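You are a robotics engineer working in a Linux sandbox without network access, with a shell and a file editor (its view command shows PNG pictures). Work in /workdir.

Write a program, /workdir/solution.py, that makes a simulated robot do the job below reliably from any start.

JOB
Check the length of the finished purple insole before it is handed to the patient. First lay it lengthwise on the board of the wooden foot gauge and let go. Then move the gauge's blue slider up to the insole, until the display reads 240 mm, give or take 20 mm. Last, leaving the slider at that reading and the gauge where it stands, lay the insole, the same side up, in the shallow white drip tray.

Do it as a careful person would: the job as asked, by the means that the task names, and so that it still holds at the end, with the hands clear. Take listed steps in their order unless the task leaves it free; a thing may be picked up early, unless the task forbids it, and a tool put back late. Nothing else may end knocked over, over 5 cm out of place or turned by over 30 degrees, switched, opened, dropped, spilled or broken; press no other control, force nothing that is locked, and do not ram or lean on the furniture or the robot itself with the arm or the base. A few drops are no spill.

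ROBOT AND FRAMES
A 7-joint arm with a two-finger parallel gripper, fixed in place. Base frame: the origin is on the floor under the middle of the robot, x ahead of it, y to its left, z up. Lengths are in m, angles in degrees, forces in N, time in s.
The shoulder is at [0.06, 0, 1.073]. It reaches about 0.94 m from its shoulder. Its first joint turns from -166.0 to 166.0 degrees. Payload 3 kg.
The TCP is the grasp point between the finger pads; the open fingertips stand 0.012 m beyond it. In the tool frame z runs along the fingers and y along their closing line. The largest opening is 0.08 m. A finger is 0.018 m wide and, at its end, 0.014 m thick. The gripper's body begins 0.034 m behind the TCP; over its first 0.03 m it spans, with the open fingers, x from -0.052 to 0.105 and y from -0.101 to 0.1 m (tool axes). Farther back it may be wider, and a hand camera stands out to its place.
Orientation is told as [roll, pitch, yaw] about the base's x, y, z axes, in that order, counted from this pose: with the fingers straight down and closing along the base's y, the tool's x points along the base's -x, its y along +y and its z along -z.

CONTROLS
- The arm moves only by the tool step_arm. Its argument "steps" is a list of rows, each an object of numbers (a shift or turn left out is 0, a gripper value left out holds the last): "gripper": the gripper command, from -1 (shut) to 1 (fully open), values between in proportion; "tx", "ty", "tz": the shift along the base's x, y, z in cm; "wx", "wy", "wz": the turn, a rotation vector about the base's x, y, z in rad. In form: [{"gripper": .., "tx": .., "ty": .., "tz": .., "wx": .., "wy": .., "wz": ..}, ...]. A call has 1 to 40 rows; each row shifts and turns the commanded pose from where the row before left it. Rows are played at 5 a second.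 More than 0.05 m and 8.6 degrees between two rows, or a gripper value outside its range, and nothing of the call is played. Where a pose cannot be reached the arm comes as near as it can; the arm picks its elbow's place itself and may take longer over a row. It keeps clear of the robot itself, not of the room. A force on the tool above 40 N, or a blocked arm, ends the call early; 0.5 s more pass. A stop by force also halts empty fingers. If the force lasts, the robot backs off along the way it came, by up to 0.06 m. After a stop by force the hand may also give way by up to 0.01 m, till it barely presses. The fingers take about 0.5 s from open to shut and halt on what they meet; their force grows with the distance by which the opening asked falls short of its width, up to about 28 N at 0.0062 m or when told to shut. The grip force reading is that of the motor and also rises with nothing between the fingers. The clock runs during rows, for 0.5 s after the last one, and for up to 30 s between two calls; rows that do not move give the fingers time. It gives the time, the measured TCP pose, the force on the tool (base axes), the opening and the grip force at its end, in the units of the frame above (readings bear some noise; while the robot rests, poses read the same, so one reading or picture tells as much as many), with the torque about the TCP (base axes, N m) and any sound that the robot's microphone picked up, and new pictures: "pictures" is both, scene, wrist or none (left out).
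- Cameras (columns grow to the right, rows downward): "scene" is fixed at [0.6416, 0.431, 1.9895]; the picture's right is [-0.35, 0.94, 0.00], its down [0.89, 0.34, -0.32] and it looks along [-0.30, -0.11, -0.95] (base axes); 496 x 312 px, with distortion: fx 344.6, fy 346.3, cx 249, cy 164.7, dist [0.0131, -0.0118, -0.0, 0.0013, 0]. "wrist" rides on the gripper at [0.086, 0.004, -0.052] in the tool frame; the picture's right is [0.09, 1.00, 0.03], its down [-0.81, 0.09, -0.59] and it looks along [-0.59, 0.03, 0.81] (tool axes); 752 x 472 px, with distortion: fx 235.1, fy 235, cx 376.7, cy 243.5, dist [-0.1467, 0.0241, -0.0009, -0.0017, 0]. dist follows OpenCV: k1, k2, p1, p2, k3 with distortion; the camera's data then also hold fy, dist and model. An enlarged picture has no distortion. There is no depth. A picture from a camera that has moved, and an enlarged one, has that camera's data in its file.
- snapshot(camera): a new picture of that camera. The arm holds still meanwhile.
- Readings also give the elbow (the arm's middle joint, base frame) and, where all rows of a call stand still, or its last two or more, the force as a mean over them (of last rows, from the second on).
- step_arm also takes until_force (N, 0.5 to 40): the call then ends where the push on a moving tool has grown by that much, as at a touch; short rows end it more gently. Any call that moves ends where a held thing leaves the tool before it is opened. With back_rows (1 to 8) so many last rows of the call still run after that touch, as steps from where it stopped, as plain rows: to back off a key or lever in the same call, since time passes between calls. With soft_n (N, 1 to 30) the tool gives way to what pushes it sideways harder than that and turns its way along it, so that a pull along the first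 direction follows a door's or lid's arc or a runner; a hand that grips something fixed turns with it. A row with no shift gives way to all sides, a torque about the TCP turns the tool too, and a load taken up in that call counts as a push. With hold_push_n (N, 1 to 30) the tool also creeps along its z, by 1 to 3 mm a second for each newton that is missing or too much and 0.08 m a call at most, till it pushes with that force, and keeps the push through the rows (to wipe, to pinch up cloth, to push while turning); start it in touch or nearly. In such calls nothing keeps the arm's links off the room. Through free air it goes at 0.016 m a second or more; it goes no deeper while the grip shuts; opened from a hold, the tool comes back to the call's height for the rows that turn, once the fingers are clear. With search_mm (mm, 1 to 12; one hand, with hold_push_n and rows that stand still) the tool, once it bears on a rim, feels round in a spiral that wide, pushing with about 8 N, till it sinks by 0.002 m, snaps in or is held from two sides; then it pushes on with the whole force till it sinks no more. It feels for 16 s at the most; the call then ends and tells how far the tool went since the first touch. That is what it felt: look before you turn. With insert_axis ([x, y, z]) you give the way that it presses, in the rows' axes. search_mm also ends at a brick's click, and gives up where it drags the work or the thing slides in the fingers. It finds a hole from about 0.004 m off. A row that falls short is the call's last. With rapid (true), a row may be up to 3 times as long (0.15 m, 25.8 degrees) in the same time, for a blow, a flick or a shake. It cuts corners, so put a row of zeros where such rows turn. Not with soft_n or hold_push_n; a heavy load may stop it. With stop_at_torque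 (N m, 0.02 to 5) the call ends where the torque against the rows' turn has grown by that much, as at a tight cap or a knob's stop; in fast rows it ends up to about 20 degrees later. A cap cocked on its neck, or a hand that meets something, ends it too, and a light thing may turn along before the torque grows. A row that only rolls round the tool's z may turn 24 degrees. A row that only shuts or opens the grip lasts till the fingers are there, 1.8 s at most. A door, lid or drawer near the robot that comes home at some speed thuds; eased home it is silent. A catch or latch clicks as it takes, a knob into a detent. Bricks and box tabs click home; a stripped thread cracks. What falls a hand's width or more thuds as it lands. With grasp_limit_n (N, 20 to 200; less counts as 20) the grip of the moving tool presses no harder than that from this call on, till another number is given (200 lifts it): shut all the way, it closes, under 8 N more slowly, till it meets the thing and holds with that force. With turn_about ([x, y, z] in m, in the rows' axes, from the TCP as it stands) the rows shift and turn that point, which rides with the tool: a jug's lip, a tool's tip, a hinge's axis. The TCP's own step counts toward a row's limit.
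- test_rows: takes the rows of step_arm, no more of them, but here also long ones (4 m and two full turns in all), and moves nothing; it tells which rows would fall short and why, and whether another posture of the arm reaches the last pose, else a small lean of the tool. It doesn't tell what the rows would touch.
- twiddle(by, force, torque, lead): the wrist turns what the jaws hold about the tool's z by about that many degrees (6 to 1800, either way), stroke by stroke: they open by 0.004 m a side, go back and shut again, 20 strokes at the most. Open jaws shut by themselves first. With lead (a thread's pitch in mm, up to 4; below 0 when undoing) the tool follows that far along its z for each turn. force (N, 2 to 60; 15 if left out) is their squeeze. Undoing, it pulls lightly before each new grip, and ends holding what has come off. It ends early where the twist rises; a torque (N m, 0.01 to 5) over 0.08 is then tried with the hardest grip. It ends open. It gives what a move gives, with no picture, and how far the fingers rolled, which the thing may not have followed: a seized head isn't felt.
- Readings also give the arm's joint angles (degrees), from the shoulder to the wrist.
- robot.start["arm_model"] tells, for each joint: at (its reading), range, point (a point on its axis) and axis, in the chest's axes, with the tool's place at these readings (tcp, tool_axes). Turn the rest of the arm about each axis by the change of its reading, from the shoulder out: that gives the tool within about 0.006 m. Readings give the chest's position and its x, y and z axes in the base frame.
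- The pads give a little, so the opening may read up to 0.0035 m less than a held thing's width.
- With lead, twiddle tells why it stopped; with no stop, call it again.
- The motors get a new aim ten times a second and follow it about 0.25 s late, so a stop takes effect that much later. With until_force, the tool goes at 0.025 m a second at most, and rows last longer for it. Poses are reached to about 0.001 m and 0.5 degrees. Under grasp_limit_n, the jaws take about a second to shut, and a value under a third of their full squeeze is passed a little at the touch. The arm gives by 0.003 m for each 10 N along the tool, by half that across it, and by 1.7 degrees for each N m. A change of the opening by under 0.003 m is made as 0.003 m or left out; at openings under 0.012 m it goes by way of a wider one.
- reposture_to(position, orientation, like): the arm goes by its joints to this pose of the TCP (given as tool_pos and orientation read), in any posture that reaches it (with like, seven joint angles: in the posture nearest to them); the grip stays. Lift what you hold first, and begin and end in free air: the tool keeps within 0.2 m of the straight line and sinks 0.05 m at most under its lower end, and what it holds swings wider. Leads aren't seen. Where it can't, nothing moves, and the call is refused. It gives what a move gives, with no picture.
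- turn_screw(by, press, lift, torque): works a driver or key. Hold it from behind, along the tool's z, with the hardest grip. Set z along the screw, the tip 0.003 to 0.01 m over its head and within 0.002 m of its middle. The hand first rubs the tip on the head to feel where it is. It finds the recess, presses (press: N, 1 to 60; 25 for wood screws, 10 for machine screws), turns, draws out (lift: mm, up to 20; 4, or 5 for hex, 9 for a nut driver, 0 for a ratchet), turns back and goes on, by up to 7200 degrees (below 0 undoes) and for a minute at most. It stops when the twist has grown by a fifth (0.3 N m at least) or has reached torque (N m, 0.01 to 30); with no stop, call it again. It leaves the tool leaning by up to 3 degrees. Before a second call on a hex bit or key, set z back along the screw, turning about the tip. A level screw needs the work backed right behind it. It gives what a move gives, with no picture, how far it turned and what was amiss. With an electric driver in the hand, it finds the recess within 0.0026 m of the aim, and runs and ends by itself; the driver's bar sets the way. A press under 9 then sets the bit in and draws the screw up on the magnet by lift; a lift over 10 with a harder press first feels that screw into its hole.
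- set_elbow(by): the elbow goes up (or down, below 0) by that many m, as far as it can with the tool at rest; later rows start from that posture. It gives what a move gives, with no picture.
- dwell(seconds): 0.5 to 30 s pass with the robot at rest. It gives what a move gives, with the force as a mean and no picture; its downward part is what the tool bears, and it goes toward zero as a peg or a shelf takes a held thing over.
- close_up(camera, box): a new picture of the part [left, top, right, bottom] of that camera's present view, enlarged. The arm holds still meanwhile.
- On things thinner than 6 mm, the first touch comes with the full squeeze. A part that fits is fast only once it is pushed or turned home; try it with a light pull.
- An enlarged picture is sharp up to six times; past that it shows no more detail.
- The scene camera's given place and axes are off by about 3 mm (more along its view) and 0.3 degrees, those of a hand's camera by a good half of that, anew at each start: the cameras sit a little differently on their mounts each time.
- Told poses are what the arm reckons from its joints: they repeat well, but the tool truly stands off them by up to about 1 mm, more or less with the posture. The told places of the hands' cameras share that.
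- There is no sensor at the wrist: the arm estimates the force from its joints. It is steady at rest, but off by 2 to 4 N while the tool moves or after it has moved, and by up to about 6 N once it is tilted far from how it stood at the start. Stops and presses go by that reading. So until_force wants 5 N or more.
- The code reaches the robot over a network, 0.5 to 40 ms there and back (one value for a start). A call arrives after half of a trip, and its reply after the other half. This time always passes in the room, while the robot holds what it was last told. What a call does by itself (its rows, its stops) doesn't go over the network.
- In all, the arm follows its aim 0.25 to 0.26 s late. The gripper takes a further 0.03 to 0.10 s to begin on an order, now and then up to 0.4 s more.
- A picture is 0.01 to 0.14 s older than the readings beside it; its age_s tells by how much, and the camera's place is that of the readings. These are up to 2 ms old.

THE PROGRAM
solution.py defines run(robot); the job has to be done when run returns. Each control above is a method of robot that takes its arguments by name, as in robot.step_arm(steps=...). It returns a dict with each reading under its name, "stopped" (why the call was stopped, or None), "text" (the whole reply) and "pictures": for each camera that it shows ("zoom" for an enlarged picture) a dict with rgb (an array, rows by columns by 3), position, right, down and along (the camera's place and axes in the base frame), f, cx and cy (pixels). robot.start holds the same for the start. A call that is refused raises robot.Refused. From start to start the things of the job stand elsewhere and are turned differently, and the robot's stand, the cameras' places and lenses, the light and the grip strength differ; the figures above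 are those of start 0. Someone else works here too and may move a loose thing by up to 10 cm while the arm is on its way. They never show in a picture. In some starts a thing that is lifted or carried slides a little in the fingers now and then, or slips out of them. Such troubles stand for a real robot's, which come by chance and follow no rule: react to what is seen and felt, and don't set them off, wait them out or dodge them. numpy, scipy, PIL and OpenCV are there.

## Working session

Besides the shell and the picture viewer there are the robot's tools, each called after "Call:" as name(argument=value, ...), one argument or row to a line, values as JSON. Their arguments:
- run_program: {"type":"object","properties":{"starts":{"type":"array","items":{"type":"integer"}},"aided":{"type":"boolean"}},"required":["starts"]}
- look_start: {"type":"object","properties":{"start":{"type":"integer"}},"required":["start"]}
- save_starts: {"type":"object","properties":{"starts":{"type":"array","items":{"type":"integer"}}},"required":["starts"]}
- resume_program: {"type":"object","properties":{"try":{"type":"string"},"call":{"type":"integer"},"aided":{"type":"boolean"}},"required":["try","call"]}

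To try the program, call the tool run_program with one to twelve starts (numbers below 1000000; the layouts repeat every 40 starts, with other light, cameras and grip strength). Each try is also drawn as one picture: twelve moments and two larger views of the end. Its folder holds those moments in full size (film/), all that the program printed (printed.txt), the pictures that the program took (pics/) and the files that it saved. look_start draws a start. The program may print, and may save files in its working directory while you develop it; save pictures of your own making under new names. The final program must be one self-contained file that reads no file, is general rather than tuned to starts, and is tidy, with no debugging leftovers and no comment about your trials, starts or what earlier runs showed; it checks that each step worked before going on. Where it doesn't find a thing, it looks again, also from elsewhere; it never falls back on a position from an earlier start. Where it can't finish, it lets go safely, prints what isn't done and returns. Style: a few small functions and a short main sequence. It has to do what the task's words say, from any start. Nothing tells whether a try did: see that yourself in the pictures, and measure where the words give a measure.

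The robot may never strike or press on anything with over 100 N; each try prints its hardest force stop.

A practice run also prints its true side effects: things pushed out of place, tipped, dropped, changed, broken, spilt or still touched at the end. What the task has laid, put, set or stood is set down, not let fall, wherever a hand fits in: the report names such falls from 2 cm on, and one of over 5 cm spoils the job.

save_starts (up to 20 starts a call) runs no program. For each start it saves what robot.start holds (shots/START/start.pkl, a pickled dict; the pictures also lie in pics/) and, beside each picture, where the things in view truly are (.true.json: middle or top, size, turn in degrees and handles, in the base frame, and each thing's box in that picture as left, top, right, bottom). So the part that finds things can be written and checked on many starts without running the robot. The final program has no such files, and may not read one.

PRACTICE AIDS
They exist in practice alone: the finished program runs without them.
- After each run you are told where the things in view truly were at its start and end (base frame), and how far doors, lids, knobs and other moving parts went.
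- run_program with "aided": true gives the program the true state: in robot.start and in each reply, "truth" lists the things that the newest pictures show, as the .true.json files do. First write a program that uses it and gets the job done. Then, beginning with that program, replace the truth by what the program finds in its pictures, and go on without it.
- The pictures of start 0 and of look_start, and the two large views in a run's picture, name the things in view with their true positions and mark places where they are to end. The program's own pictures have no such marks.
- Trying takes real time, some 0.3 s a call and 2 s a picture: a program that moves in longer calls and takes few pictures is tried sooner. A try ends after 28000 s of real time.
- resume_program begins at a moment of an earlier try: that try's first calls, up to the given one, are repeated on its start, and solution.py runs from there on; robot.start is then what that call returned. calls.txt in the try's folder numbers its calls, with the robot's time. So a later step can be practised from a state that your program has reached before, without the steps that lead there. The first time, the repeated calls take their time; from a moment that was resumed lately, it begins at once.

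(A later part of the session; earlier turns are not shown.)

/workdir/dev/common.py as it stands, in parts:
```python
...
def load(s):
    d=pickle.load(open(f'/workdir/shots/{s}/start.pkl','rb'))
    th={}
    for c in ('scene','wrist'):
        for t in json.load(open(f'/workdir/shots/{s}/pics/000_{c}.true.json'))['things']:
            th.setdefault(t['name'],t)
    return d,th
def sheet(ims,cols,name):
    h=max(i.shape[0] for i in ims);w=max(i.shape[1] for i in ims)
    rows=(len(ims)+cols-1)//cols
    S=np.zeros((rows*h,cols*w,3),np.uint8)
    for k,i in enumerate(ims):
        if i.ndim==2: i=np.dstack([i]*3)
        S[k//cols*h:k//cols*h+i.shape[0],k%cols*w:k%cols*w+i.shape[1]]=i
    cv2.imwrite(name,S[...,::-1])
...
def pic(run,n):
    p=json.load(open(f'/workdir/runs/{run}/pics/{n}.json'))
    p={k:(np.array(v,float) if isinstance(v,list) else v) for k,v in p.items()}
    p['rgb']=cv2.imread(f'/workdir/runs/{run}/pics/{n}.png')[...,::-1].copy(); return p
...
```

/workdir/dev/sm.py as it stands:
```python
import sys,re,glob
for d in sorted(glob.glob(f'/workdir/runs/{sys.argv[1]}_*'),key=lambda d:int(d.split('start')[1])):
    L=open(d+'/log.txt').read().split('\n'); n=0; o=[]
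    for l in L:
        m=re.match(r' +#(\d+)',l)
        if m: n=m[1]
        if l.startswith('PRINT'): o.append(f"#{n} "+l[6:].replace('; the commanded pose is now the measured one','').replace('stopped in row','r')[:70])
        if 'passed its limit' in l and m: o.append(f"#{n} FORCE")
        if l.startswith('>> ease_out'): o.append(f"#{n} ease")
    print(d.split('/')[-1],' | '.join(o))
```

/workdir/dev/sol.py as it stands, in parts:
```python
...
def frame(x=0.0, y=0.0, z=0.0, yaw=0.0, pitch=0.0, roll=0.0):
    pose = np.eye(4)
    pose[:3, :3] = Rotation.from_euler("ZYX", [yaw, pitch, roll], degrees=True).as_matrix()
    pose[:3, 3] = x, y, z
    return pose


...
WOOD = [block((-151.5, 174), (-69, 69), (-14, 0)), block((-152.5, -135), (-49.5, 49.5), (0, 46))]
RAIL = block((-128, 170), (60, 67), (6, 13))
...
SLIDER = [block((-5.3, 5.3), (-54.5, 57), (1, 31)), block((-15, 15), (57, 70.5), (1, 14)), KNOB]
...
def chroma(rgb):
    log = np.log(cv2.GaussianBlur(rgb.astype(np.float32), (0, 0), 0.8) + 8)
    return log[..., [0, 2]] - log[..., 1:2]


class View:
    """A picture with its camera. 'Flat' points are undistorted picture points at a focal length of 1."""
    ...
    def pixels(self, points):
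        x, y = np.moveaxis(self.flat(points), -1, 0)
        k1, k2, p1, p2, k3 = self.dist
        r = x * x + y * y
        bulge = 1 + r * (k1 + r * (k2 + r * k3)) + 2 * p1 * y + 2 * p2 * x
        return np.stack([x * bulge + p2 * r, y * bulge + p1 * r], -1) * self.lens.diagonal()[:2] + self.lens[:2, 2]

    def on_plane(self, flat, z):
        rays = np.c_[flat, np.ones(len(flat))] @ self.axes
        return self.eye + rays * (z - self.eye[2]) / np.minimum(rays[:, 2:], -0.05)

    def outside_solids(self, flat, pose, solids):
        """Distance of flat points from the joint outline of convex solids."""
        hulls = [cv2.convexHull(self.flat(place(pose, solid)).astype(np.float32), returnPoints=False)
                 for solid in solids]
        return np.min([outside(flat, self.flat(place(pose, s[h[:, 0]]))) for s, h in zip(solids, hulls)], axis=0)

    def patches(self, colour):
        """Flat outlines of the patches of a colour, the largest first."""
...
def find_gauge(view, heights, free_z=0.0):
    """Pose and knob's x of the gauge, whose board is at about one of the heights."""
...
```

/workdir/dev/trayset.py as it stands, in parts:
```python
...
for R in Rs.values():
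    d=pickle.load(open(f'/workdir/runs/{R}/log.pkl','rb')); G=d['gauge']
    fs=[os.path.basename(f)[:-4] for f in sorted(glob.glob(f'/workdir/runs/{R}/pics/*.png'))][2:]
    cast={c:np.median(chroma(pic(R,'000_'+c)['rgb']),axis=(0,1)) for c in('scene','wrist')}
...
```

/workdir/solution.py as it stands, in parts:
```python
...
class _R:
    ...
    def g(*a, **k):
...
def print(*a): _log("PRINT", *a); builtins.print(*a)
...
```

Call:
run_program(
  starts=[260779,57,64,70,84,65,103,31,111,44],
  aided=true,
)

```text
start 260779: the program ran to its end; ended at 181 s after 112 calls; force stops 0; side effects: none; picture: runs/024_start260779/film.png
truly, at the start (base frame, m): finished insole middle [0.296, 0.299, 0.94], turned -39.0 degrees; foot gauge board top [0.065, 0.555, 0.945], turned -39.0 degrees; foot gauge slider middle [0.195, 0.461, 0.963], slid to 0.0 (shut 0.0, open 0.13); drip mat top [0.548, 0.205, 0.935], turned -145.0 degrees; air pump power switch middle [0.226, 0.683, 0.993], turned to -10.0 degrees (shut -10.0, open 10.0); air pump middle [0.189, 0.701, 0.967], turned -39.0 degrees; foot gauge middle [0.064, 0.537, 0.961], turned -39.0 degrees; pot autoclave plug middle [0.208, 0.874, 1.131], turned -39.0 degrees; hot tap middle [0.438, 0.617, 0.967], turned to 0.0 degrees (shut 0.0, open 120.0); air pump cord middle [0.264, 0.747, 0.941]; air pump plug middle [0.208, 0.874, 1.031], turned -39.0 degrees; pot autoclave cord middle [0.154, 0.844, 0.983]; pot autoclave start button middle [-0.099, 0.68, 0.971], slid to -0.0 (shut 0.0, open 0.003)
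truly, at the end (base frame, m): finished insole middle [0.547, 0.208, 0.944], turned -121.0 degrees; foot gauge board top [0.066, 0.555, 0.945], turned -38.0 degrees; foot gauge slider middle [0.156, 0.493, 0.963], slid to 0.0518 (shut 0.0, open 0.13); drip mat top [0.548, 0.205, 0.935], turned -145.0 degrees; foot gauge middle [0.064, 0.537, 0.961], turned -38.0 degrees; air pump power switch middle [0.226, 0.683, 0.993], turned to -10.0 degrees (shut -10.0, open 10.0); air pump middle [0.189, 0.701, 0.967], turned -39.0 degrees; pot autoclave start button middle [-0.099, 0.68, 0.971], slid to -0.0 (shut 0.0, open 0.003); air pump cord middle [0.264, 0.747, 0.941]; pot autoclave cord middle [0.154, 0.844, 0.983]; air pump plug middle [0.208, 0.874, 1.031], turned -39.0 degrees; pot autoclave middle [-0.088, 0.838, 1.084], turned -35.0 degrees; hot tap middle [0.438, 0.617, 0.967], turned to 0.0 degrees (shut 0.0, open 120.0)
truly, parts that move: foot gauge slider slides from 0 (shut) to 130 (open) mm: 0 at the start, 0 to 52 on the way, 51.8 at the end; air pump power switch turns from -10 (shut) to 10 (open) degrees: -10 at the start, -10 to -10 on the way, -10 at the end; hot tap turns from 0 (shut) to 120 (open) degrees: 0 at the start, 0 to 0 on the way, 0 at the end; pot autoclave start button slides from 0 (shut) to 3 (open) mm: -0 at the start, -0 to -0 on the way, -0 at the end; cold tap turns from 0 (shut) to 120 (open) degrees: 0 at the start, 0 to 0 on the way, 0 at the end; drawer unit top drawer slides from 0 (shut) to 280 (open) mm: 0 at the start, 0 to 0 on the way, 0 at the end; towel dispenser cover turns from 0 (shut) to 92 (open) degrees: -0 at the start, -0 to -0 on the way, -0 at the end
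Done: the gauge reads 239 mm and the insole lies in the tray.

start 57: the program ran to its end; ended at 185 s after 118 calls; force stops 0; side effects: none; picture: runs/024_start57/film.png
truly, at the start (base frame, m): finished insole middle [0.369, 0.294, 0.934], turned -55.0 degrees; foot gauge board top [0.17, 0.567, 0.94], turned -46.0 degrees; foot gauge slider middle [0.288, 0.458, 0.958], slid to 0.0 (shut 0.0, open 0.13); drip mat top [0.634, 0.166, 0.93], turned 44.0 degrees; pot autoclave latch middle [0.172, 0.761, 1.268], turned to 0.0 degrees (shut 0.0, open 90.0); air pump power switch middle [0.345, 0.674, 0.988], turned to -10.0 degrees (shut -10.0, open 10.0); foot gauge middle [0.166, 0.55, 0.956], turned -46.0 degrees; air pump middle [0.311, 0.697, 0.962], turned -46.0 degrees; hot tap middle [0.547, 0.583, 0.962], turned to 0.0 degrees (shut 0.0, open 120.0); air pump cord middle [0.391, 0.733, 0.936]; pot autoclave plug middle [0.351, 0.866, 1.126], turned -46.0 degrees; pot autoclave start button middle [0.022, 0.712, 0.966], slid to -0.0 (shut 0.0, open 0.003)
truly, at the end (base frame, m): finished insole middle [0.633, 0.171, 0.938], turned -112.0 degrees; foot gauge board top [0.17, 0.567, 0.94], turned -46.0 degrees; foot gauge slider middle [0.251, 0.495, 0.958], slid to 0.0521 (shut 0.0, open 0.13); drip mat top [0.634, 0.166, 0.93], turned 44.0 degrees; foot gauge middle [0.166, 0.55, 0.956], turned -46.0 degrees; air pump power switch middle [0.345, 0.674, 0.988], turned to -10.0 degrees (shut -10.0, open 10.0); air pump middle [0.311, 0.697, 0.962], turned -46.0 degrees; pot autoclave start button middle [0.022, 0.712, 0.966], slid to -0.0 (shut 0.0, open 0.003); pot autoclave latch middle [0.172, 0.761, 1.268], turned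 to 0.0 degrees (shut 0.0, open 90.0); air pump cord middle [0.391, 0.733, 0.936]; pot autoclave cord middle [0.294, 0.843, 0.978]; air pump plug middle [0.351, 0.866, 1.026], turned -46.0 degrees; pot autoclave middle [0.053, 0.867, 1.079], turned -42.0 degrees; hot tap middle [0.547, 0.583, 0.962], turned to 0.0 degrees (shut 0.0, open 120.0); pot autoclave lid middle [0.041, 0.876, 1.243], turned to -0.0 degrees (shut 0.0, open 95.0)
truly, parts that move: foot gauge slider slides from 0 (shut) to 130 (open) mm: 0 at the start, 0 to 52.1 on the way, 52.1 at the end; pot autoclave latch turns from 0 (shut) to 90 (open) degrees: 0 at the start, 0 to 0 on the way, 0 at the end; air pump power switch turns from -10 (shut) to 10 (open) degrees: -10 at the start, -10 to -10 on the way, -10 at the end; hot tap turns from 0 (shut) to 120 (open) degrees: 0 at the start, 0 to 0 on the way, 0 at the end; pot autoclave start button slides from 0 (shut) to 3 (open) mm: -0 at the start, -0 to -0 on the way, -0 at the end; pot autoclave lid turns from 0 (shut) to 95 (open) degrees: -0 at the start, -0 to -0 on the way, -0 at the end; cold tap turns from 0 (shut) to 120 (open) degrees: 0 at the start, 0 to 0 on the way, 0 at the end; drawer unit top drawer slides from 0 (shut) to 280 (open) mm: 0 at the start, 0 to 0 on the way, 0 at the end
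Done: the gauge reads 238 mm and the insole lies in the tray.

start 64: the program ran to its end; ended at 179 s after 112 calls; force stops 0; side effects: none; picture: runs/024_start64/film.png
truly, at the start (base frame, m): finished insole middle [0.398, 0.346, 0.946], turned -39.0 degrees; foot gauge board top [0.168, 0.602, 0.952], turned -39.0 degrees; foot gauge slider middle [0.298, 0.507, 0.97], slid to 0.0 (shut 0.0, open 0.13); drip mat top [0.671, 0.231, 0.942], turned -125.0 degrees; drip tray middle [0.671, 0.231, 0.942], turned -125.0 degrees
truly, at the end (base frame, m): finished insole middle [0.667, 0.234, 0.95], turned -101.0 degrees; foot gauge board top [0.168, 0.602, 0.952], turned -39.0 degrees; foot gauge slider middle [0.257, 0.539, 0.97], slid to 0.0517 (shut 0.0, open 0.13); drip mat top [0.671, 0.231, 0.942], turned -125.0 degrees; foot gauge middle [0.166, 0.584, 0.968], turned -39.0 degrees; air pump power switch middle [0.329, 0.729, 1.0], turned to -10.0 degrees (shut -10.0, open 10.0); air pump middle [0.292, 0.747, 0.974], turned -39.0 degrees; pot autoclave start button middle [0.004, 0.727, 0.978], slid to -0.0 (shut 0.0, open 0.003); pot autoclave latch middle [0.146, 0.795, 1.28], turned to 0.0 degrees (shut 0.0, open 90.0); air pump cord middle [0.367, 0.793, 0.948]; pot autoclave cord middle [0.257, 0.89, 0.99]; pot autoclave plug middle [0.311, 0.92, 1.138], turned -39.0 degrees; air pump plug middle [0.311, 0.92, 1.038], turned -39.0 degrees; pot autoclave middle [0.016, 0.885, 1.091], turned -35.0 degrees; hot tap middle [0.54, 0.663, 0.974], turned to 0.0 degrees (shut 0.0, open 120.0); pot autoclave lid middle [0.003, 0.893, 1.255], turned to -0.0 degrees (shut 0.0, open 95.0)
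truly, parts that move: foot gauge slider slides from 0 (shut) to 130 (open) mm: 0 at the start, 0 to 51.8 on the way, 51.7 at the end; pot autoclave latch turns from 0 (shut) to 90 (open) degrees: 0 at the start, 0 to 0 on the way, 0 at the end; air pump power switch turns from -10 (shut) to 10 (open) degrees: -10 at the start, -10 to -10 on the way, -10 at the end; pot autoclave start button slides from 0 (shut) to 3 (open) mm: -0 at the start, -0 to -0 on the way, -0 at the end; pot autoclave lid turns from 0 (shut) to 95 (open) degrees: -0 at the start, -0 to -0 on the way, -0 at the end; hot tap turns from 0 (shut) to 120 (open) degrees: 0 at the start, 0 to 0 on the way, 0 at the end; pot autoclave vent knob turns from 0 (shut) to 90 (open) degrees: 0 at the start, 0 to 0 on the way, 0 at the end; cold tap turns from 0 (shut) to 120 (open) degrees: 0 at the start, 0 to 0 on the way, 0 at the end
Done: the gauge reads 240 mm and the insole lies in the tray.

start 70: the program ran to its end; ended at 323 s after 179 calls; force stops 0; side effects: none; picture: runs/024_start70/film.png
truly, at the start (base frame, m): finished insole middle [0.504, 0.258, 0.939], turned -48.0 degrees; foot gauge board top [0.283, 0.537, 0.944], turned -43.0 degrees; foot gauge slider middle [0.405, 0.433, 0.963], slid to 0.0 (shut 0.0, open 0.13); drip mat top [0.764, 0.157, 0.934], turned 47.0 degrees; pot autoclave latch middle [0.275, 0.731, 1.272], turned to 0.0 degrees (shut 0.0, open 90.0); foot gauge middle [0.28, 0.52, 0.96], turned -43.0 degrees; pot autoclave start button middle [0.128, 0.675, 0.97], slid to -0.0 (shut 0.0, open 0.003); pot autoclave lid middle [0.14, 0.84, 1.247], turned to -0.0 degrees (shut 0.0, open 95.0); pot autoclave vent knob middle [0.146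, 0.836, 1.302], turned to 0.0 degrees (shut 0.0, open 90.0); air pump power switch middle [0.452, 0.652, 0.992], turned to -10.0 degrees (shut -10.0, open 10.0); air pump middle [0.417, 0.673, 0.967], turned -43.0 degrees; pot autoclave middle [0.152, 0.831, 1.083], turned -39.0 degrees; pot autoclave plug middle [0.449, 0.844, 1.13], turned -43.0 degrees; pot autoclave cord middle [0.394, 0.818, 0.983]; air pump plug middle [0.449, 0.844, 1.03], turned -43.0 degrees; air pump cord middle [0.496, 0.713, 0.941]
truly, at the end (base frame, m): finished insole middle [0.762, 0.158, 0.943], turned -109.0 degrees; foot gauge board top [0.282, 0.537, 0.944], turned -43.0 degrees; foot gauge slider middle [0.367, 0.467, 0.963], slid to 0.0507 (shut 0.0, open 0.13); drip mat top [0.769, 0.156, 0.934], turned 46.0 degrees; foot gauge middle [0.279, 0.519, 0.96], turned -43.0 degrees; air pump power switch middle [0.452, 0.652, 0.992], turned to -10.0 degrees (shut -10.0, open 10.0); air pump middle [0.417, 0.673, 0.967], turned -43.0 degrees; pot autoclave start button middle [0.128, 0.675, 0.97], slid to -0.0 (shut 0.0, open 0.003); pot autoclave latch middle [0.275, 0.731, 1.272], turned to 0.0 degrees (shut 0.0, open 90.0); air pump cord middle [0.496, 0.713, 0.941]; pot autoclave cord middle [0.394, 0.818, 0.983]; pot autoclave plug middle [0.449, 0.844, 1.13], turned -43.0 degrees; air pump plug middle [0.449, 0.844, 1.03], turned -43.0 degrees; pot autoclave middle [0.152, 0.831, 1.083], turned -39.0 degrees; hot tap middle [0.659, 0.57, 0.966], turned to 0.0 degrees (shut 0.0, open 120.0); pot autoclave lid middle [0.14, 0.84, 1.247], turned to -0.0 degrees (shut 0.0, open 95.0)
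truly, parts that move: foot gauge slider slides from 0 (shut) to 130 (open) mm: 0 at the start, 0 to 51.1 on the way, 50.7 at the end; pot autoclave latch turns from 0 (shut) to 90 (open) degrees: 0 at the start, 0 to 0 on the way, 0 at the end; pot autoclave start button slides from 0 (shut) to 3 (open) mm: -0 at the start, -0 to -0 on the way, -0 at the end; pot autoclave lid turns from 0 (shut) to 95 (open) degrees: -0 at the start, -0 to -0 on the way, -0 at the end; pot autoclave vent knob turns from 0 (shut) to 90 (open) degrees: 0 at the start, 0 to 0 on the way, 0 at the end; air pump power switch turns from -10 (shut) to 10 (open) degrees: -10 at the start, -10 to -10 on the way, -10 at the end; hot tap turns from 0 (shut) to 120 (open) degrees: 0 at the start, 0 to 0 on the way, 0 at the end; cold tap turns from 0 (shut) to 120 (open) degrees: 0 at the start, 0 to 0 on the way, 0 at the end
Trouble: stopped in row 6: the held thing left the tool; the commanded pose is now the measured one
Trouble: stopped in row 6: the held thing left the tool; the commanded pose is now the measured one
Done: the gauge reads 240 mm and the insole lies in the tray.

start 84: the program ran to its end; ended at 177 s after 112 calls; force stops 0; side effects: none; picture: runs/024_start84/film.png
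truly, at the start (base frame, m): finished insole middle [0.454, 0.132, 0.939], turned -48.0 degrees; foot gauge board top [0.268, 0.422, 0.944], turned -48.0 degrees; foot gauge slider middle [0.381, 0.307, 0.963], slid to 0.0 (shut 0.0, open 0.13); drip mat top [0.696, -0.003, 0.934], turned -144.0 degrees; drip tray middle [0.696, -0.003, 0.934], turned -144.0 degrees; cotton jar lid middle [0.796, 0.196, 1.061], turned -48.0 degrees; cotton jar middle [0.796, 0.196, 1.002], turned -48.0 degrees; towel dispenser cover middle [0.841, 0.188, 1.403], turned to -0.0 degrees (shut 0.0, open 92.0)
truly, at the end (base frame, m): finished insole middle [0.692, 0.001, 0.943], turned -121.0 degrees; foot gauge board top [0.267, 0.422, 0.944], turned -48.0 degrees; foot gauge slider middle [0.346, 0.344, 0.963], slid to 0.0502 (shut 0.0, open 0.13); drip mat top [0.696, -0.002, 0.934], turned -144.0 degrees; foot gauge middle [0.263, 0.404, 0.96], turned -48.0 degrees; air pump power switch middle [0.447, 0.522, 0.992], turned to -10.0 degrees (shut -10.0, open 10.0); air pump middle [0.414, 0.546, 0.967], turned -48.0 degrees; pot autoclave start button middle [0.126, 0.572, 0.97], slid to -0.0 (shut 0.0, open 0.003); air pump cord middle [0.495, 0.578, 0.941]; pot autoclave cord middle [0.402, 0.692, 0.983]; pot autoclave plug middle [0.46, 0.713, 1.131], turned -48.0 degrees; air pump plug middle [0.46, 0.713, 1.03], turned -48.0 degrees; pot autoclave middle [0.163, 0.726, 1.083], turned -44.0 degrees; hot tap middle [0.645, 0.422, 0.967], turned to 0.0 degrees (shut 0.0, open 120.0)
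truly, parts that move: foot gauge slider slides from 0 (shut) to 130 (open) mm: 0 at the start, 0 to 50.2 on the way, 50.2 at the end; towel dispenser cover turns from 0 (shut) to 92 (open) degrees: -0 at the start, -0 to -0 on the way, -0 at the end; air pump power switch turns from -10 (shut) to 10 (open) degrees: -10 at the start, -10 to -10 on the way, -10 at the end; hot tap turns from 0 (shut) to 120 (open) degrees: 0 at the start, 0 to 0 on the way, 0 at the end; pot autoclave start button slides from 0 (shut) to 3 (open) mm: -0 at the start, -0 to -0 on the way, -0 at the end; pot autoclave lid turns from 0 (shut) to 95 (open) degrees: -0 at the start, -0 to -0 on the way, -0 at the end; cold tap turns from 0 (shut) to 120 (open) degrees: 0 at the start, 0 to 0 on the way, 0 at the end; drawer unit top drawer slides from 0 (shut) to 280 (open) mm: 0 at the start, 0 to 0 on the way, 0 at the end
Done: the gauge reads 241 mm and the insole lies in the tray.

start 65: the program ran to its end; ended at 184 s after 113 calls; force stops 1, the hardest at 40 N; side effects: none; picture: runs/024_start65/film.png
truly, at the start (base frame, m): finished insole middle [0.507, 0.293, 0.934], turned -48.0 degrees; foot gauge board top [0.319, 0.582, 0.939], turned -48.0 degrees; foot gauge slider middle [0.433, 0.468, 0.958], slid to 0.0 (shut 0.0, open 0.13); drip mat top [0.778, 0.154, 0.929], turned -137.0 degrees; drip tray middle [0.778, 0.154, 0.929], turned -137.0 degrees
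truly, at the end (base frame, m): finished insole middle [0.775, 0.157, 0.938], turned -113.0 degrees; foot gauge board top [0.319, 0.582, 0.939], turned -48.0 degrees; foot gauge slider middle [0.396, 0.508, 0.958], slid to 0.0538 (shut 0.0, open 0.13); drip mat top [0.778, 0.154, 0.929], turned -137.0 degrees; foot gauge middle [0.315, 0.565, 0.955], turned -48.0 degrees; air pump power switch middle [0.497, 0.683, 0.987], turned to -10.0 degrees (shut -10.0, open 10.0); air pump middle [0.464, 0.707, 0.962], turned -48.0 degrees; pot autoclave start button middle [0.176, 0.731, 0.965], slid to -0.0 (shut 0.0, open 0.003); pot autoclave latch middle [0.327, 0.776, 1.267], turned to 0.0 degrees (shut 0.0, open 90.0); air pump cord middle [0.545, 0.74, 0.936]; pot autoclave cord middle [0.452, 0.853, 0.978]; pot autoclave plug middle [0.51, 0.875, 1.126], turned -48.0 degrees; air pump plug middle [0.51, 0.875, 1.025], turned -48.0 degrees; pot autoclave middle [0.212, 0.885, 1.078], turned -44.0 degrees; hot tap middle [0.696, 0.584, 0.962], turned to 0.0 degrees (shut 0.0, open 120.0); pot autoclave lid middle [0.201, 0.895, 1.243], turned to -0.0 degrees (shut 0.0, open 95.0)
truly, parts that move: foot gauge slider slides from 0 (shut) to 130 (open) mm: 0 at the start, 0 to 53.8 on the way, 53.8 at the end; pot autoclave latch turns from 0 (shut) to 90 (open) degrees: 0 at the start, 0 to 0 on the way, 0 at the end; air pump power switch turns from -10 (shut) to 10 (open) degrees: -10 at the start, -10 to -10 on the way, -10 at the end; pot autoclave start button slides from 0 (shut) to 3 (open) mm: -0 at the start, -0 to -0 on the way, -0 at the end; pot autoclave lid turns from 0 (shut) to 95 (open) degrees: -0 at the start, -0 to -0 on the way, -0 at the end; hot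 tap turns from 0 (shut) to 120 (open) degrees: 0 at the start, 0 to 0 on the way, 0 at the end; cold tap turns from 0 (shut) to 120 (open) degrees: 0 at the start, 0 to 0 on the way, 0 at the end; drawer unit top drawer slides from 0 (shut) to 280 (open) mm: 0 at the start, 0 to 0 on the way, 0 at the end
Done: the gauge reads 237 mm and the insole lies in the tray.

start 103: the program ran to its end; ended at 180 s after 112 calls; force stops 0; side effects: none; picture: runs/024_start103/film.png
truly, at the start (base frame, m): finished insole middle [0.439, 0.302, 0.945], turned -50.0 degrees; foot gauge board top [0.264, 0.599, 0.95], turned -50.0 degrees; foot gauge slider middle [0.372, 0.481, 0.969], slid to 0.0 (shut 0.0, open 0.13); drip mat top [0.682, 0.137, 0.94], turned -136.0 degrees; drip tray middle [0.682, 0.137, 0.94], turned -136.0 degrees; cotton jar lid middle [0.783, 0.353, 1.067], turned -50.0 degrees; cotton jar middle [0.783, 0.353, 1.008], turned -50.0 degrees; towel dispenser cover middle [0.828, 0.343, 1.409], turned to -0.0 degrees (shut 0.0, open 92.0); cold tap middle [0.748, 0.457, 0.972], turned to 0.0 degrees (shut 0.0, open 120.0)
truly, at the end (base frame, m): finished insole middle [0.678, 0.14, 0.949], turned -113.0 degrees; foot gauge board top [0.264, 0.6, 0.95], turned -50.0 degrees; foot gauge slider middle [0.339, 0.521, 0.969], slid to 0.0523 (shut 0.0, open 0.13); drip mat top [0.682, 0.137, 0.94], turned -136.0 degrees; foot gauge middle [0.259, 0.582, 0.966], turned -50.0 degrees; air pump power switch middle [0.447, 0.692, 0.998], turned to -10.0 degrees (shut -10.0, open 10.0); air pump middle [0.414, 0.717, 0.973], turned -50.0 degrees; pot autoclave start button middle [0.128, 0.755, 0.976], slid to -0.0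 (shut 0.0, open 0.003); air pump cord middle [0.497, 0.747, 0.947]; pot autoclave cord middle [0.409, 0.864, 0.989]; air pump plug middle [0.468, 0.883, 1.036], turned -50.0 degrees; pot autoclave middle [0.171, 0.907, 1.089], turned -46.0 degrees; hot tap middle [0.641, 0.585, 0.972], turned to 0.0 degrees (shut 0.0, open 120.0)
truly, parts that move: foot gauge slider slides from 0 (shut) to 130 (open) mm: 0 at the start, 0 to 52.4 on the way, 52.3 at the end; towel dispenser cover turns from 0 (shut) to 92 (open) degrees: -0 at the start, -0 to -0 on the way, -0 at the end; cold tap turns from 0 (shut) to 120 (open) degrees: 0 at the start, 0 to 0 on the way, 0 at the end; air pump power switch turns from -10 (shut) to 10 (open) degrees: -10 at the start, -10 to -10 on the way, -10 at the end; hot tap turns from 0 (shut) to 120 (open) degrees: 0 at the start, 0 to 0 on the way, 0 at the end; pot autoclave start button slides from 0 (shut) to 3 (open) mm: -0 at the start, -0 to -0 on the way, -0 at the end; pot autoclave lid turns from 0 (shut) to 95 (open) degrees: -0 at the start, -0 to -0 on the way, -0 at the end; drawer unit top drawer slides from 0 (shut) to 280 (open) mm: 0 at the start, 0 to 0 on the way, 0 at the end
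Done: the gauge reads 239 mm and the insole lies in the tray.

start 31: the program ran to its end; ended at 279 s after 168 calls; force stops 0; side effects: none; picture: runs/024_start31/film.png
truly, at the start (base frame, m): finished insole middle [0.381, 0.283, 0.935], turned -40.0 degrees; foot gauge board top [0.145, 0.575, 0.941], turned -42.0 degrees; foot gauge slider middle [0.269, 0.473, 0.959], slid to 0.0 (shut 0.0, open 0.13); drip mat top [0.634, 0.204, 0.931], turned 48.0 degrees; cotton jar lid middle [0.693, 0.405, 1.057], turned -42.0 degrees; hot tap middle [0.52, 0.615, 0.963], turned to 0.0 degrees (shut 0.0, open 120.0); cold tap middle [0.644, 0.503, 0.963], turned to 0.0 degrees (shut 0.0, open 120.0); cotton jar middle [0.693, 0.405, 0.998], turned -42.0 degrees; air pump power switch middle [0.312, 0.693, 0.989], turned to -10.0 degrees (shut -10.0, open 10.0); drip tray middle [0.634, 0.204, 0.931], turned 48.0 degrees; foot gauge middle [0.142, 0.558, 0.957], turned -42.0 degrees; air pump middle [0.277, 0.713, 0.963], turned -42.0 degrees
truly, at the end (base frame, m): finished insole middle [0.631, 0.206, 0.939], turned -108.0 degrees; foot gauge board top [0.145, 0.576, 0.941], turned -42.0 degrees; foot gauge slider middle [0.231, 0.508, 0.959], slid to 0.0514 (shut 0.0, open 0.13); drip mat top [0.634, 0.204, 0.931], turned 48.0 degrees; foot gauge middle [0.142, 0.558, 0.957], turned -42.0 degrees; air pump power switch middle [0.312, 0.693, 0.989], turned to -10.0 degrees (shut -10.0, open 10.0); air pump middle [0.277, 0.713, 0.963], turned -42.0 degrees; pot autoclave start button middle [-0.012, 0.71, 0.967], slid to -0.0 (shut 0.0, open 0.003); pot autoclave latch middle [0.134, 0.769, 1.268], turned to 0.0 degrees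 (shut 0.0, open 90.0); air pump cord middle [0.354, 0.755, 0.937]; pot autoclave cord middle [0.25, 0.858, 0.979]; pot autoclave plug middle [0.306, 0.885, 1.127], turned -42.0 degrees; air pump plug middle [0.306, 0.885, 1.027], turned -42.0 degrees; pot autoclave middle [0.009, 0.866, 1.08], turned -38.0 degrees; hot tap middle [0.52, 0.615, 0.963], turned to 0.0 degrees (shut 0.0, open 120.0); pot autoclave lid middle [-0.003, 0.875, 1.244], turned to -0.0 degrees (shut 0.0, open 95.0)
truly, parts that move: foot gauge slider slides from 0 (shut) to 130 (open) mm: 0 at the start, 0 to 51.8 on the way, 51.4 at the end; hot tap turns from 0 (shut) to 120 (open) degrees: 0 at the start, 0 to 0 on the way, 0 at the end; cold tap turns from 0 (shut) to 120 (open) degrees: 0 at the start, 0 to 0 on the way, 0 at the end; air pump power switch turns from -10 (shut) to 10 (open) degrees: -10 at the start, -10 to -10 on the way, -10 at the end; pot autoclave latch turns from 0 (shut) to 90 (open) degrees: 0 at the start, 0 to 0 on the way, 0 at the end; pot autoclave start button slides from 0 (shut) to 3 (open) mm: -0 at the start, -0 to -0 on the way, -0 at the end; pot autoclave lid turns from 0 (shut) to 95 (open) degrees: -0 at the start, -0 to -0 on the way, -0 at the end; drawer unit top drawer slides from 0 (shut) to 280 (open) mm: 0 at the start, 0 to 0 on the way, 0 at the end
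Trouble: stopped in row 4: the held thing left the tool; the commanded pose is now the measured one
Trouble: the fingers missed the insole
Trouble: stopped in row 7: the held thing left the tool; the commanded pose is now the measured one
Done: the gauge reads 239 mm and the insole lies in the tray.

start 111: the program ran to its end; ended at 184 s after 112 calls; force stops 0; side effects: none; picture: runs/024_start111/film.png
truly, at the start (base frame, m): finished insole middle [0.381, 0.284, 0.935], turned -40.0 degrees; foot gauge board top [0.144, 0.575, 0.941], turned -42.0 degrees; foot gauge slider middle [0.269, 0.473, 0.959], slid to 0.0 (shut 0.0, open 0.13); drip mat top [0.633, 0.204, 0.931], turned 48.0 degrees; foot gauge middle [0.142, 0.558, 0.957], turned -42.0 degrees; cotton jar lid middle [0.693, 0.406, 1.057], turned -42.0 degrees; air pump power switch middle [0.312, 0.693, 0.989], turned to -10.0 degrees (shut -10.0, open 10.0); hot tap middle [0.52, 0.615, 0.963], turned to 0.0 degrees (shut 0.0, open 120.0)
truly, at the end (base frame, m): finished insole middle [0.631, 0.208, 0.939], turned -108.0 degrees; foot gauge board top [0.145, 0.575, 0.941], turned -42.0 degrees; foot gauge slider middle [0.231, 0.507, 0.959], slid to 0.0509 (shut 0.0, open 0.13); drip mat top [0.634, 0.204, 0.931], turned 48.0 degrees; foot gauge middle [0.142, 0.558, 0.957], turned -42.0 degrees; air pump power switch middle [0.312, 0.693, 0.989], turned to -10.0 degrees (shut -10.0, open 10.0); air pump middle [0.276, 0.714, 0.963], turned -42.0 degrees; pot autoclave start button middle [-0.013, 0.71, 0.967], slid to -0.0 (shut 0.0, open 0.003); air pump cord middle [0.354, 0.755, 0.937]; pot autoclave cord middle [0.25, 0.858, 0.979]; air pump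 plug middle [0.305, 0.885, 1.027], turned -42.0 degrees; pot autoclave middle [0.008, 0.866, 1.08], turned -38.0 degrees; hot tap middle [0.52, 0.615, 0.963], turned to 0.0 degrees (shut 0.0, open 120.0)
truly, parts that move: foot gauge slider slides from 0 (shut) to 130 (open) mm: 0 at the start, 0 to 50.9 on the way, 50.9 at the end; air pump power switch turns from -10 (shut) to 10 (open) degrees: -10 at the start, -10 to -10 on the way, -10 at the end; hot tap turns from 0 (shut) to 120 (open) degrees: 0 at the start, 0 to 0 on the way, 0 at the end; pot autoclave start button slides from 0 (shut) to 3 (open) mm: -0 at the start, -0 to -0 on the way, -0 at the end; pot autoclave lid turns from 0 (shut) to 95 (open) degrees: -0 at the start, -0 to -0 on the way, -0 at the end; cold tap turns from 0 (shut) to 120 (open) degrees: 0 at the start, 0 to 0 on the way, 0 at the end; drawer unit top drawer slides from 0 (shut) to 280 (open) mm: 0 at the start, 0 to 0 on the way, 0 at the end; towel dispenser cover turns from 0 (shut) to 92 (open) degrees: -0 at the start, -0 to -0 on the way, -0 at the end
Done: the gauge reads 240 mm and the insole lies in the tray.

start 44: the program ran to its end; ended at 173 s after 112 calls; force stops 0; side effects: none; picture: runs/024_start44/film.png
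truly, at the start (base frame, m): finished insole middle [0.454, 0.132, 0.939], turned -48.0 degrees; foot gauge board top [0.268, 0.422, 0.944], turned -48.0 degrees; foot gauge slider middle [0.381, 0.308, 0.963], slid to 0.0 (shut 0.0, open 0.13); drip mat top [0.696, -0.002, 0.934], turned -144.0 degrees; pot autoclave latch middle [0.277, 0.616, 1.272], turned to 0.0 degrees (shut 0.0, open 90.0); foot gauge middle [0.263, 0.405, 0.96], turned -48.0 degrees; air pump power switch middle [0.447, 0.522, 0.992], turned to -10.0 degrees (shut -10.0, open 10.0); air pump middle [0.413, 0.546, 0.967], turned -48.0 degrees; pot autoclave plug middle [0.46, 0.713, 1.131], turned -48.0 degrees; pot autoclave start button middle [0.126, 0.572, 0.97], slid to -0.0 (shut 0.0, open 0.003); air pump cord middle [0.495, 0.579, 0.941]; pot autoclave cord middle [0.402, 0.692, 0.983]; pot autoclave lid middle [0.152, 0.736, 1.248], turned to -0.0 degrees (shut 0.0, open 95.0); air pump plug middle [0.46, 0.713, 1.03], turned -48.0 degrees; pot autoclave vent knob middle [0.158, 0.731, 1.302], turned to 0.0 degrees (shut 0.0, open 90.0); hot tap middle [0.645, 0.422, 0.967], turned to 0.0 degrees (shut 0.0, open 120.0)
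truly, at the end (base frame, m): finished insole middle [0.691, 0.001, 0.943], turned -121.0 degrees; foot gauge board top [0.268, 0.422, 0.944], turned -48.0 degrees; foot gauge slider middle [0.346, 0.345, 0.963], slid to 0.0512 (shut 0.0, open 0.13); drip mat top [0.696, -0.002, 0.934], turned -144.0 degrees; foot gauge middle [0.263, 0.405, 0.96], turned -48.0 degrees; air pump power switch middle [0.447, 0.522, 0.992], turned to -10.0 degrees (shut -10.0, open 10.0); air pump middle [0.413, 0.546, 0.967], turned -48.0 degrees; pot autoclave start button middle [0.126, 0.572, 0.97], slid to -0.0 (shut 0.0, open 0.003); pot autoclave latch middle [0.277, 0.616, 1.272], turned to 0.0 degrees (shut 0.0, open 90.0); air pump cord middle [0.495, 0.579, 0.941]; pot autoclave cord middle [0.402, 0.692, 0.983]; pot autoclave plug middle [0.46, 0.713, 1.131], turned -48.0 degrees; air pump plug middle [0.46, 0.713, 1.03], turned -48.0 degrees; pot autoclave middle [0.163, 0.726, 1.083], turned -44.0 degrees; hot tap middle [0.645, 0.422, 0.967], turned to 0.0 degrees (shut 0.0, open 120.0); pot autoclave lid middle [0.152, 0.736, 1.248], turned to -0.0 degrees (shut 0.0, open 95.0)
truly, parts that move: foot gauge slider slides from 0 (shut) to 130 (open) mm: 0 at the start, 0 to 51.2 on the way, 51.2 at the end; pot autoclave latch turns from 0 (shut) to 90 (open) degrees: 0 at the start, 0 to 0 on the way, 0 at the end; air pump power switch turns from -10 (shut) to 10 (open) degrees: -10 at the start, -10 to -10 on the way, -10 at the end; pot autoclave start button slides from 0 (shut) to 3 (open) mm: -0 at the start, -0 to -0 on the way, -0 at the end; pot autoclave lid turns from 0 (shut) to 95 (open) degrees: -0 at the start, -0 to -0 on the way, -0 at the end; pot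 autoclave vent knob turns from 0 (shut) to 90 (open) degrees: 0 at the start, 0 to 0 on the way, 0 at the end; hot tap turns from 0 (shut) to 120 (open) degrees: 0 at the start, 0 to 0 on the way, 0 at the end; cold tap turns from 0 (shut) to 120 (open) degrees: 0 at the start, 0 to 0 on the way, 0 at the end
Done: the gauge reads 239 mm and the insole lies in the tray.
```

```bash
cd /workdir/dev && cp sol.py ../solution.py && python - <<'E'
import re,glob
for d in sorted(glob.glob('/workdir/runs/024_*')):
    L=open(d+'/log.txt').read().split('\n'); g=[];i=[];t=[]
    blocks=re.split(r'\n +#\d+',"\n".join(L))
    for b in blocks:
        a=re.findall(r'fit_gauge ([\d.]+)',b); 
        if a: g.append(max(map(float,a)))
        a=re.findall(r'fit_insole ([\d.]+)',b)
        if a: i.append(max(map(float,a)))
        t+=re.findall(r'match_tray ([\d.]+)',b)[1::2]
    print(d[14:],'g',*g,'| ins',min(i),'| tray',*t)
E
python sm.py 024 | grep "|"; ./lg 024_start70 | tail -62 | grep -v "fit_\|match" | head -32 | cut -c1-125
```

```text
024_start103 g 0.93 0.78 0.83 0.82 0.83 0.91 0.83 0.83 0.67 0.66 | ins 0.89 | tray 0.46 0.56 0.55 0.52
024_start111 g 0.93 0.77 0.78 0.84 0.78 0.94 0.78 0.78 0.76 0.65 | ins 0.87 | tray 0.57 0.64 0.59 0.61
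024_start260779 g 0.7 0.8 0.8 0.68 0.8 0.93 0.8 0.8 0.73 0.7 | ins 0.88 | tray 0.64 0.55 0.63 0.51
024_start31 g 0.96 0.8 0.78 0.82 0.8 0.94 0.78 0.78 0.94 0.78 0.78 0.64 0.66 | ins 0.87 | tray 0.48 0.66 0.67 0.54 0.64
024_start44 g 0.84 0.91 0.78 0.72 0.76 0.94 0.79 0.79 0.67 0.62 | ins 0.91 | tray 0.48 0.6 0.48 0.57
024_start57 g 0.9 0.72 0.79 0.82 0.79 0.9 0.78 0.78 0.61 0.62 | ins 0.91 | tray 0.28 0.26 0.22 0.21 0.43 0.6 0.23 0.62
024_start64 g 0.93 0.88 0.85 0.84 0.84 0.93 0.84 0.85 0.83 0.81 | ins 0.89 | tray 0.62 0.54 0.61 0.54
024_start65 g 0.95 0.83 0.8 0.85 0.8 0.92 0.79 0.8 0.73 0.7 | ins 0.89 | tray 0.53 0.71 0.54 0.68
024_start70 g 0.8 0.89 0.77 0.68 0.77 0.94 0.77 0.77 0.72 0.66 | ins 0.87 | tray 0.42 0.6 0.42 0.6 0.62 0.42 0.69
024_start84 g 0.93 0.63 0.71 0.85 0.72 0.93 0.71 0.74 0.68 0.6 | ins 0.89 | tray 0.57 0.56 0.57 0.54
024_start31 #28 ease | #50 Trouble: r 4: the held thing left the tool | #67 Trouble: the fingers missed the insole | #131 Trouble: r 7: the held thing left the tool | #168 Done: the gauge reads 239 mm and the insole lies in the tray.
024_start44 #25 ease | #112 Done: the gauge reads 239 mm and the insole lies in the tray.
024_start57 #25 ease | #118 Done: the gauge reads 238 mm and the insole lies in the tray.
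024_start64 #25 ease | #112 Done: the gauge reads 240 mm and the insole lies in the tray.
024_start65 #25 ease | #55 FORCE | #113 Done: the gauge reads 237 mm and the insole lies in the tray.
024_start70 #25 ease | #95 Trouble: r 6: the held thing left the tool | #110 ease | #127 ease | #144 Trouble: r 6: the held thing left the tool | #179 Done: the gauge reads 240 mm and the insole lies in the tray.
024_start84 #25 ease | #112 Done: the gauge reads 241 mm and the insole lies in the tray.
024_start103 #25 ease | #112 Done: the gauge reads 239 mm and the insole lies in the tray.
024_start111 #25 ease | #112 Done: the gauge reads 240 mm and the insole lies in the tray.
024_start260779 #25 ease | #112 Done: the gauge reads 239 mm and the insole lies in the tray.
 #153 t=283.4 [ 1.6 8. 95.3 -136.3 -4.3 0.5] op 0.07 F [-0.3, 0.4, -0.1] 
 #154 t=286.7 [ 1.4 8.2 40. -136.3 -4.3 0.5] op 0.07 F [1.6, 1.6, 0.5] touch 
 #155 t=287.4 [ 1.4 8.2 39.7 -136.4 -4.3 0.5] op 0.07 F [1.5, 1.5, 0.5] 
 TRUE ins [37.7 46.1 11.3 49. ] tilt 6 tray [611. 49.8 -10. 90. ] gauge [-0.7 -0.7 0. -0. ] read 239.3
 #156 t=288.2 [ 3. 7.9 39.9 -135.8 -4.3 0.5] op 0.07 F [-0.9, 2.9, -0.3] touch 
 #157 t=292.1 [ 3.9 9.1 15.6 -136.3 -4.3 0.5] op 0.07 F [-1.8, 0.7, 1.5] touch 
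 #158 t=293.2 [ 4.6 9.1 15.1 -136.4 -4.8 0.9] op 0.0619 F [-0.5, 1.6, -0.1] 
>> carry
 #159 t=294.9 [ 2.3 17.3 66.9 -136.4 -4.8 1. ] op 0.0619 F [-0.8, 0.3, 1.9] 
 #160 t=295.6 [ 2.5 17.3 67.1 -136.4 -4.8 0.9] op 0.0619 F [-0.7, 0.3, 1.9] 
 TRUE ins [36.6 54.6 63.3 48. ] tilt 6 tray [611. 49.8 -10. 90. ] gauge [-0.7 -0.7 0. -0. ] read 239.3
>> follow
 #161 snapshot
 TRUE ins [36.6 54.6 63.3 48. ] tilt 6 tray [611. 49.8 -10. 90. ] gauge [-0.7 -0.7 0. -0. ] read 239.3
>> tray_goal
>> carry
 #162 t=300.2 [288.1 -30.4 26.3 174.5 -10.3 -0.3] op 0.0612 F [-1.5, 2.3, -0.2] 
 #163 t=300.9 [287.6 -30.6 26.2 174.5 -10.3 -0.2] op 0.0612 F [-1.4, 2.2, -0.8] 
 TRUE ins [341.2 -34.7 16.3 -4. ] tilt 3 tray [611. 49.8 -10. 90. ] gauge [-0.7 -0.7 0. -0. ] read 239.3
>> carry
 #164 t=302.9 [482.7 -30.6 24.9 177.6 -7.4 1.6] op 0.0612 F [-1.8, 2.1, -0.8] 
 #165 t=303.6 [482.6 -30.7 25.1 177.6 -7.3 1.5] op 0.0612 F [-0.7, 2.2, -1.0] 
 TRUE ins [536.6 -31.7 17.3 -1. ] tilt 0 tray [611. 49.8 -10. 90. ] gauge [-0.7 -0.7 0. -0. ] read 239.3
>> carry
 #166 t=306.1 [586.7 98.2 22. 112.4 -7.8 1. ] op 0.0602 F [-1.0, -1.0, -0.7] 
 #167 t=306.9 [586.6 98.5 21.5 112.5 -7.8 0.9] op 0.0602 F [-0.2, 0.9, -1.6] 
 TRUE ins [610.8 44.2 9.3 -66. ] tilt 5 tray [611. 49.8 -10. 90. ] gauge [-0.7 -0.7 0. -0. ] read 239.3
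>> set_down
 #168 t=307.8 [584.5 103.1 5.7 111.9 -3. 1.4] op 0.0602 F [0.6, 0.3, -0.1] 
 #169 t=309.3 [584.6 103.6 4.1 111.9 -3. 1.4] op 0.0602 F [-0.3, 0.9, 1.5] touch stopped in row 5
 #170 t=310.6 [585.1 103.6 4. 112.3 -3. 1.3] op 0.0602 F [-1.0, 1.8, 0.6] touch stopped in row 4
 #171 t=311.3 [584.3 102.6 4.1 112.3 -3. 1.3] op 0.0602 F [0.3, 0.6, 0.8] 
```

```bash
cd /workdir/dev && ./lg 024_start31 | grep -B14 "!! pick the fingers missed" | cut -c1-125
```

```text
 == fit_insole 0.91 [364.4 -47.9 -5.4 0.6 0. 0. ] 1.0
>> straddle
 #58 t=95.4 [309.5 -50.1 149.4 89.7 -0.2 -0.2] op 0.07 F [-0.1, 1.3, 0.9] 
 #59 t=99.0 [316.7 -48.8 84.4 176.2 -10.7 -7.6] op 0.07 F [0.5, 0.1, 1.7] 
 #60 t=102.5 [316.7 -48.8 24.7 176.2 -10.7 -7.7] op 0.07 F [1.2, 1.3, 1.3] touch 
 #61 t=103.2 [316.8 -48.9 24.7 176.2 -10.7 -7.7] op 0.07 F [1.0, 1.1, 1.2] 
 TRUE ins [366.4 -45.8 -9.7 -0.3] tilt 8 tray [611.9 48.5 -10. 89.7] gauge [ 0. 0. 0. -0.3] read 290.0
 == fit_insole 0.96 [367.7 -46.1 -10.3 -0.2 -0.4 7.2] 1.0
 #62 t=104.3 [317.5 -48.2 21.2 176.1 -10.2 -7.4] op 0.07 F [0.2, 0.1, 1.0] touch 
 #63 t=107.7 [318. -46.8 5.9 176.1 -10.2 -7.5] op 0.07 F [-0.4, -0.4, 1.8] touch stopped in row 14
 #64 t=109.0 [318. -46.3 5.9 176. -10. -7.5] op 0.07 F [-0.3, 0.9, 0.9] touch stopped in row 4
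 #65 t=109.7 [318. -46.3 5.9 176. -10. -7.4] op 0.07 F [-0.2, 0.9, 0.8] 
 #66 t=111.1 [318.1 -46.3 7.1 175.9 -10.1 -6.9] op 0.0304 F [-0.2, 0.2, 2.3] stopped in row 2: the held thing left the tool; 
 #67 t=112.0 [318.5 -43.8 12.7 176. -10.3 -7.4] op 0.0096 F [1.1, 4.3, 12.1] 
 !! pick the fingers missed the insole
```

```bash
cd /workdir/dev && python - <<'E'
import re,glob,numpy as np
T=[];F=[]
for d in sorted(glob.glob('/workdir/runs/024_*')+glob.glob('/workdir/runs/01[23]_*')+glob.glob('/workdir/runs/009_*')):
    s=open(d+'/log.txt').read()
    for b in re.split(r'\n +#\d+',s):
        if not b.startswith(' t='): continue
        good=[]
        for m in re.finditer(r'fit_gauge ([\d.]+) \[([^\]]+)\]',b):
            v=np.array(m[2].split(),float); sh=float(m[1])
            if abs(v[:3]).max()<9 and abs(v[3])<3: good.append(sh)
            else: F.append((sh,d[14:],v[:4].round().tolist()))
        if good: T.append((max(good),d[14:]))
print(sorted(T)[:12]); print(sorted(F)[::-1][:8],len(F))
E
cat > /tmp/t6.py <<'E'
import sys,glob,os; sys.path.insert(0,'/workdir/dev')
from common import *
from sol import *
ims=[]
for R,idx in (('024_start84',-1),('024_start57',-1),('024_start84',2)):
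    d=pickle.load(open(f'/workdir/runs/{R}/log.pkl','rb')); G=d['gauge']
    fs=[os.path.basename(f)[:-4] for f in sorted(glob.glob(f'/workdir/runs/{R}/pics/*.png'))][2:]
    n,name,tr,pos,ori,stack,_=d['calls'][idx]
    v=View(pic(R,fs[idx]),np.median(chroma(pic(R,'000_wrist')['rgb']),axis=(0,1)),frame(*frame(*pos,*ori[::-1])[:3,:3]@d['mount']))
    g,k=find_gauge(v,[G[2,3]]); sl=[p+[k,0,0] for p in SLIDER]
    im=cv2.resize(v.rgb,None,fx=2,fy=2)
    for c in ('wood','blue'):
        for p in v.patches(c):
            e=v.outside_solids(p,g,sl) if c=='blue' else np.maximum(v.outside_solids(p,g,WOOD),-v.outside_solids(p,g,[RAIL,*sl]))
            for (x,y),q in zip(v.pixels(v.on_plane(p,G[2,3])),e*235): cv2.circle(im,(int(2*x+1),int(2*y+1)),1,(0,255,0) if abs(q)<2 else (255,0,0),-1)
    x,y=(2*v.pixels(G[:3,3])).astype(int); ims.append(im[max(y-220,0):y+160,x-370:x+370])
sheet(ims,2,'/tmp/m.png')
E
python /tmp/t6.py;  ./lg 024_start70 | tail -24 | grep  "#\|TRUE" | head -5 | cut -c1-125
```

```text
[(0.56, '009_start4'), (0.56, '009_start4'), (0.57, '009_start4'), (0.58, '009_start4'), (0.58, '012_start29'), (0.59, '009_start4'), (0.6, '013_start33'), (0.6, '024_start84'), (0.61, '009_start2'), (0.61, '012_start29'), (0.61, '013_start33'), (0.61, '013_start34')]
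[(0.91, '009_start31', [-0.0, 5.0, 10.0, 0.0]), (0.9, '012_start25', [-4.0, -7.0, 10.0, 0.0]), (0.9, '009_start7', [-1.0, -1.0, 11.0, 0.0]), (0.9, '009_start3', [-1.0, 4.0, 10.0, -0.0]), (0.9, '009_start2', [1.0, 1.0, 12.0, -0.0]), (0.72, '013_start32', [-5.0, 2.0, 10.0, 0.0]), (0.68, '024_start70', [9.0, -6.0, -0.0, -0.0]), (0.61, '012_start30', [-25.0, -6.0, -0.0, 180.0])] 73
 #171 t=311.3 [584.3 102.6 4.1 112.3 -3. 1.3] op 0.0602 F [0.3, 0.6, 0.8] 
 #172 t=312.4 [584.3 102.6 4.3 112.3 -3. 1.3] op 0.07 F [-0.4, 1.1, 0.6] 
 #173 t=314.3 [583.8 103.2 105. 112.3 -3. 1.3] op 0.07 F [-0.3, 0.7, -1.0] 
 #174 t=315.8 [552.1 30.3 149.4 89.9 -0.2 -0.2] op 0.07 F [0.9, -0.4, -0.4] 
 #175 t=316.5 [552.5 30.3 149.2 90. -0.1 -0.2] op 0.07 F [0.8, -0.3, -0.6] 
```

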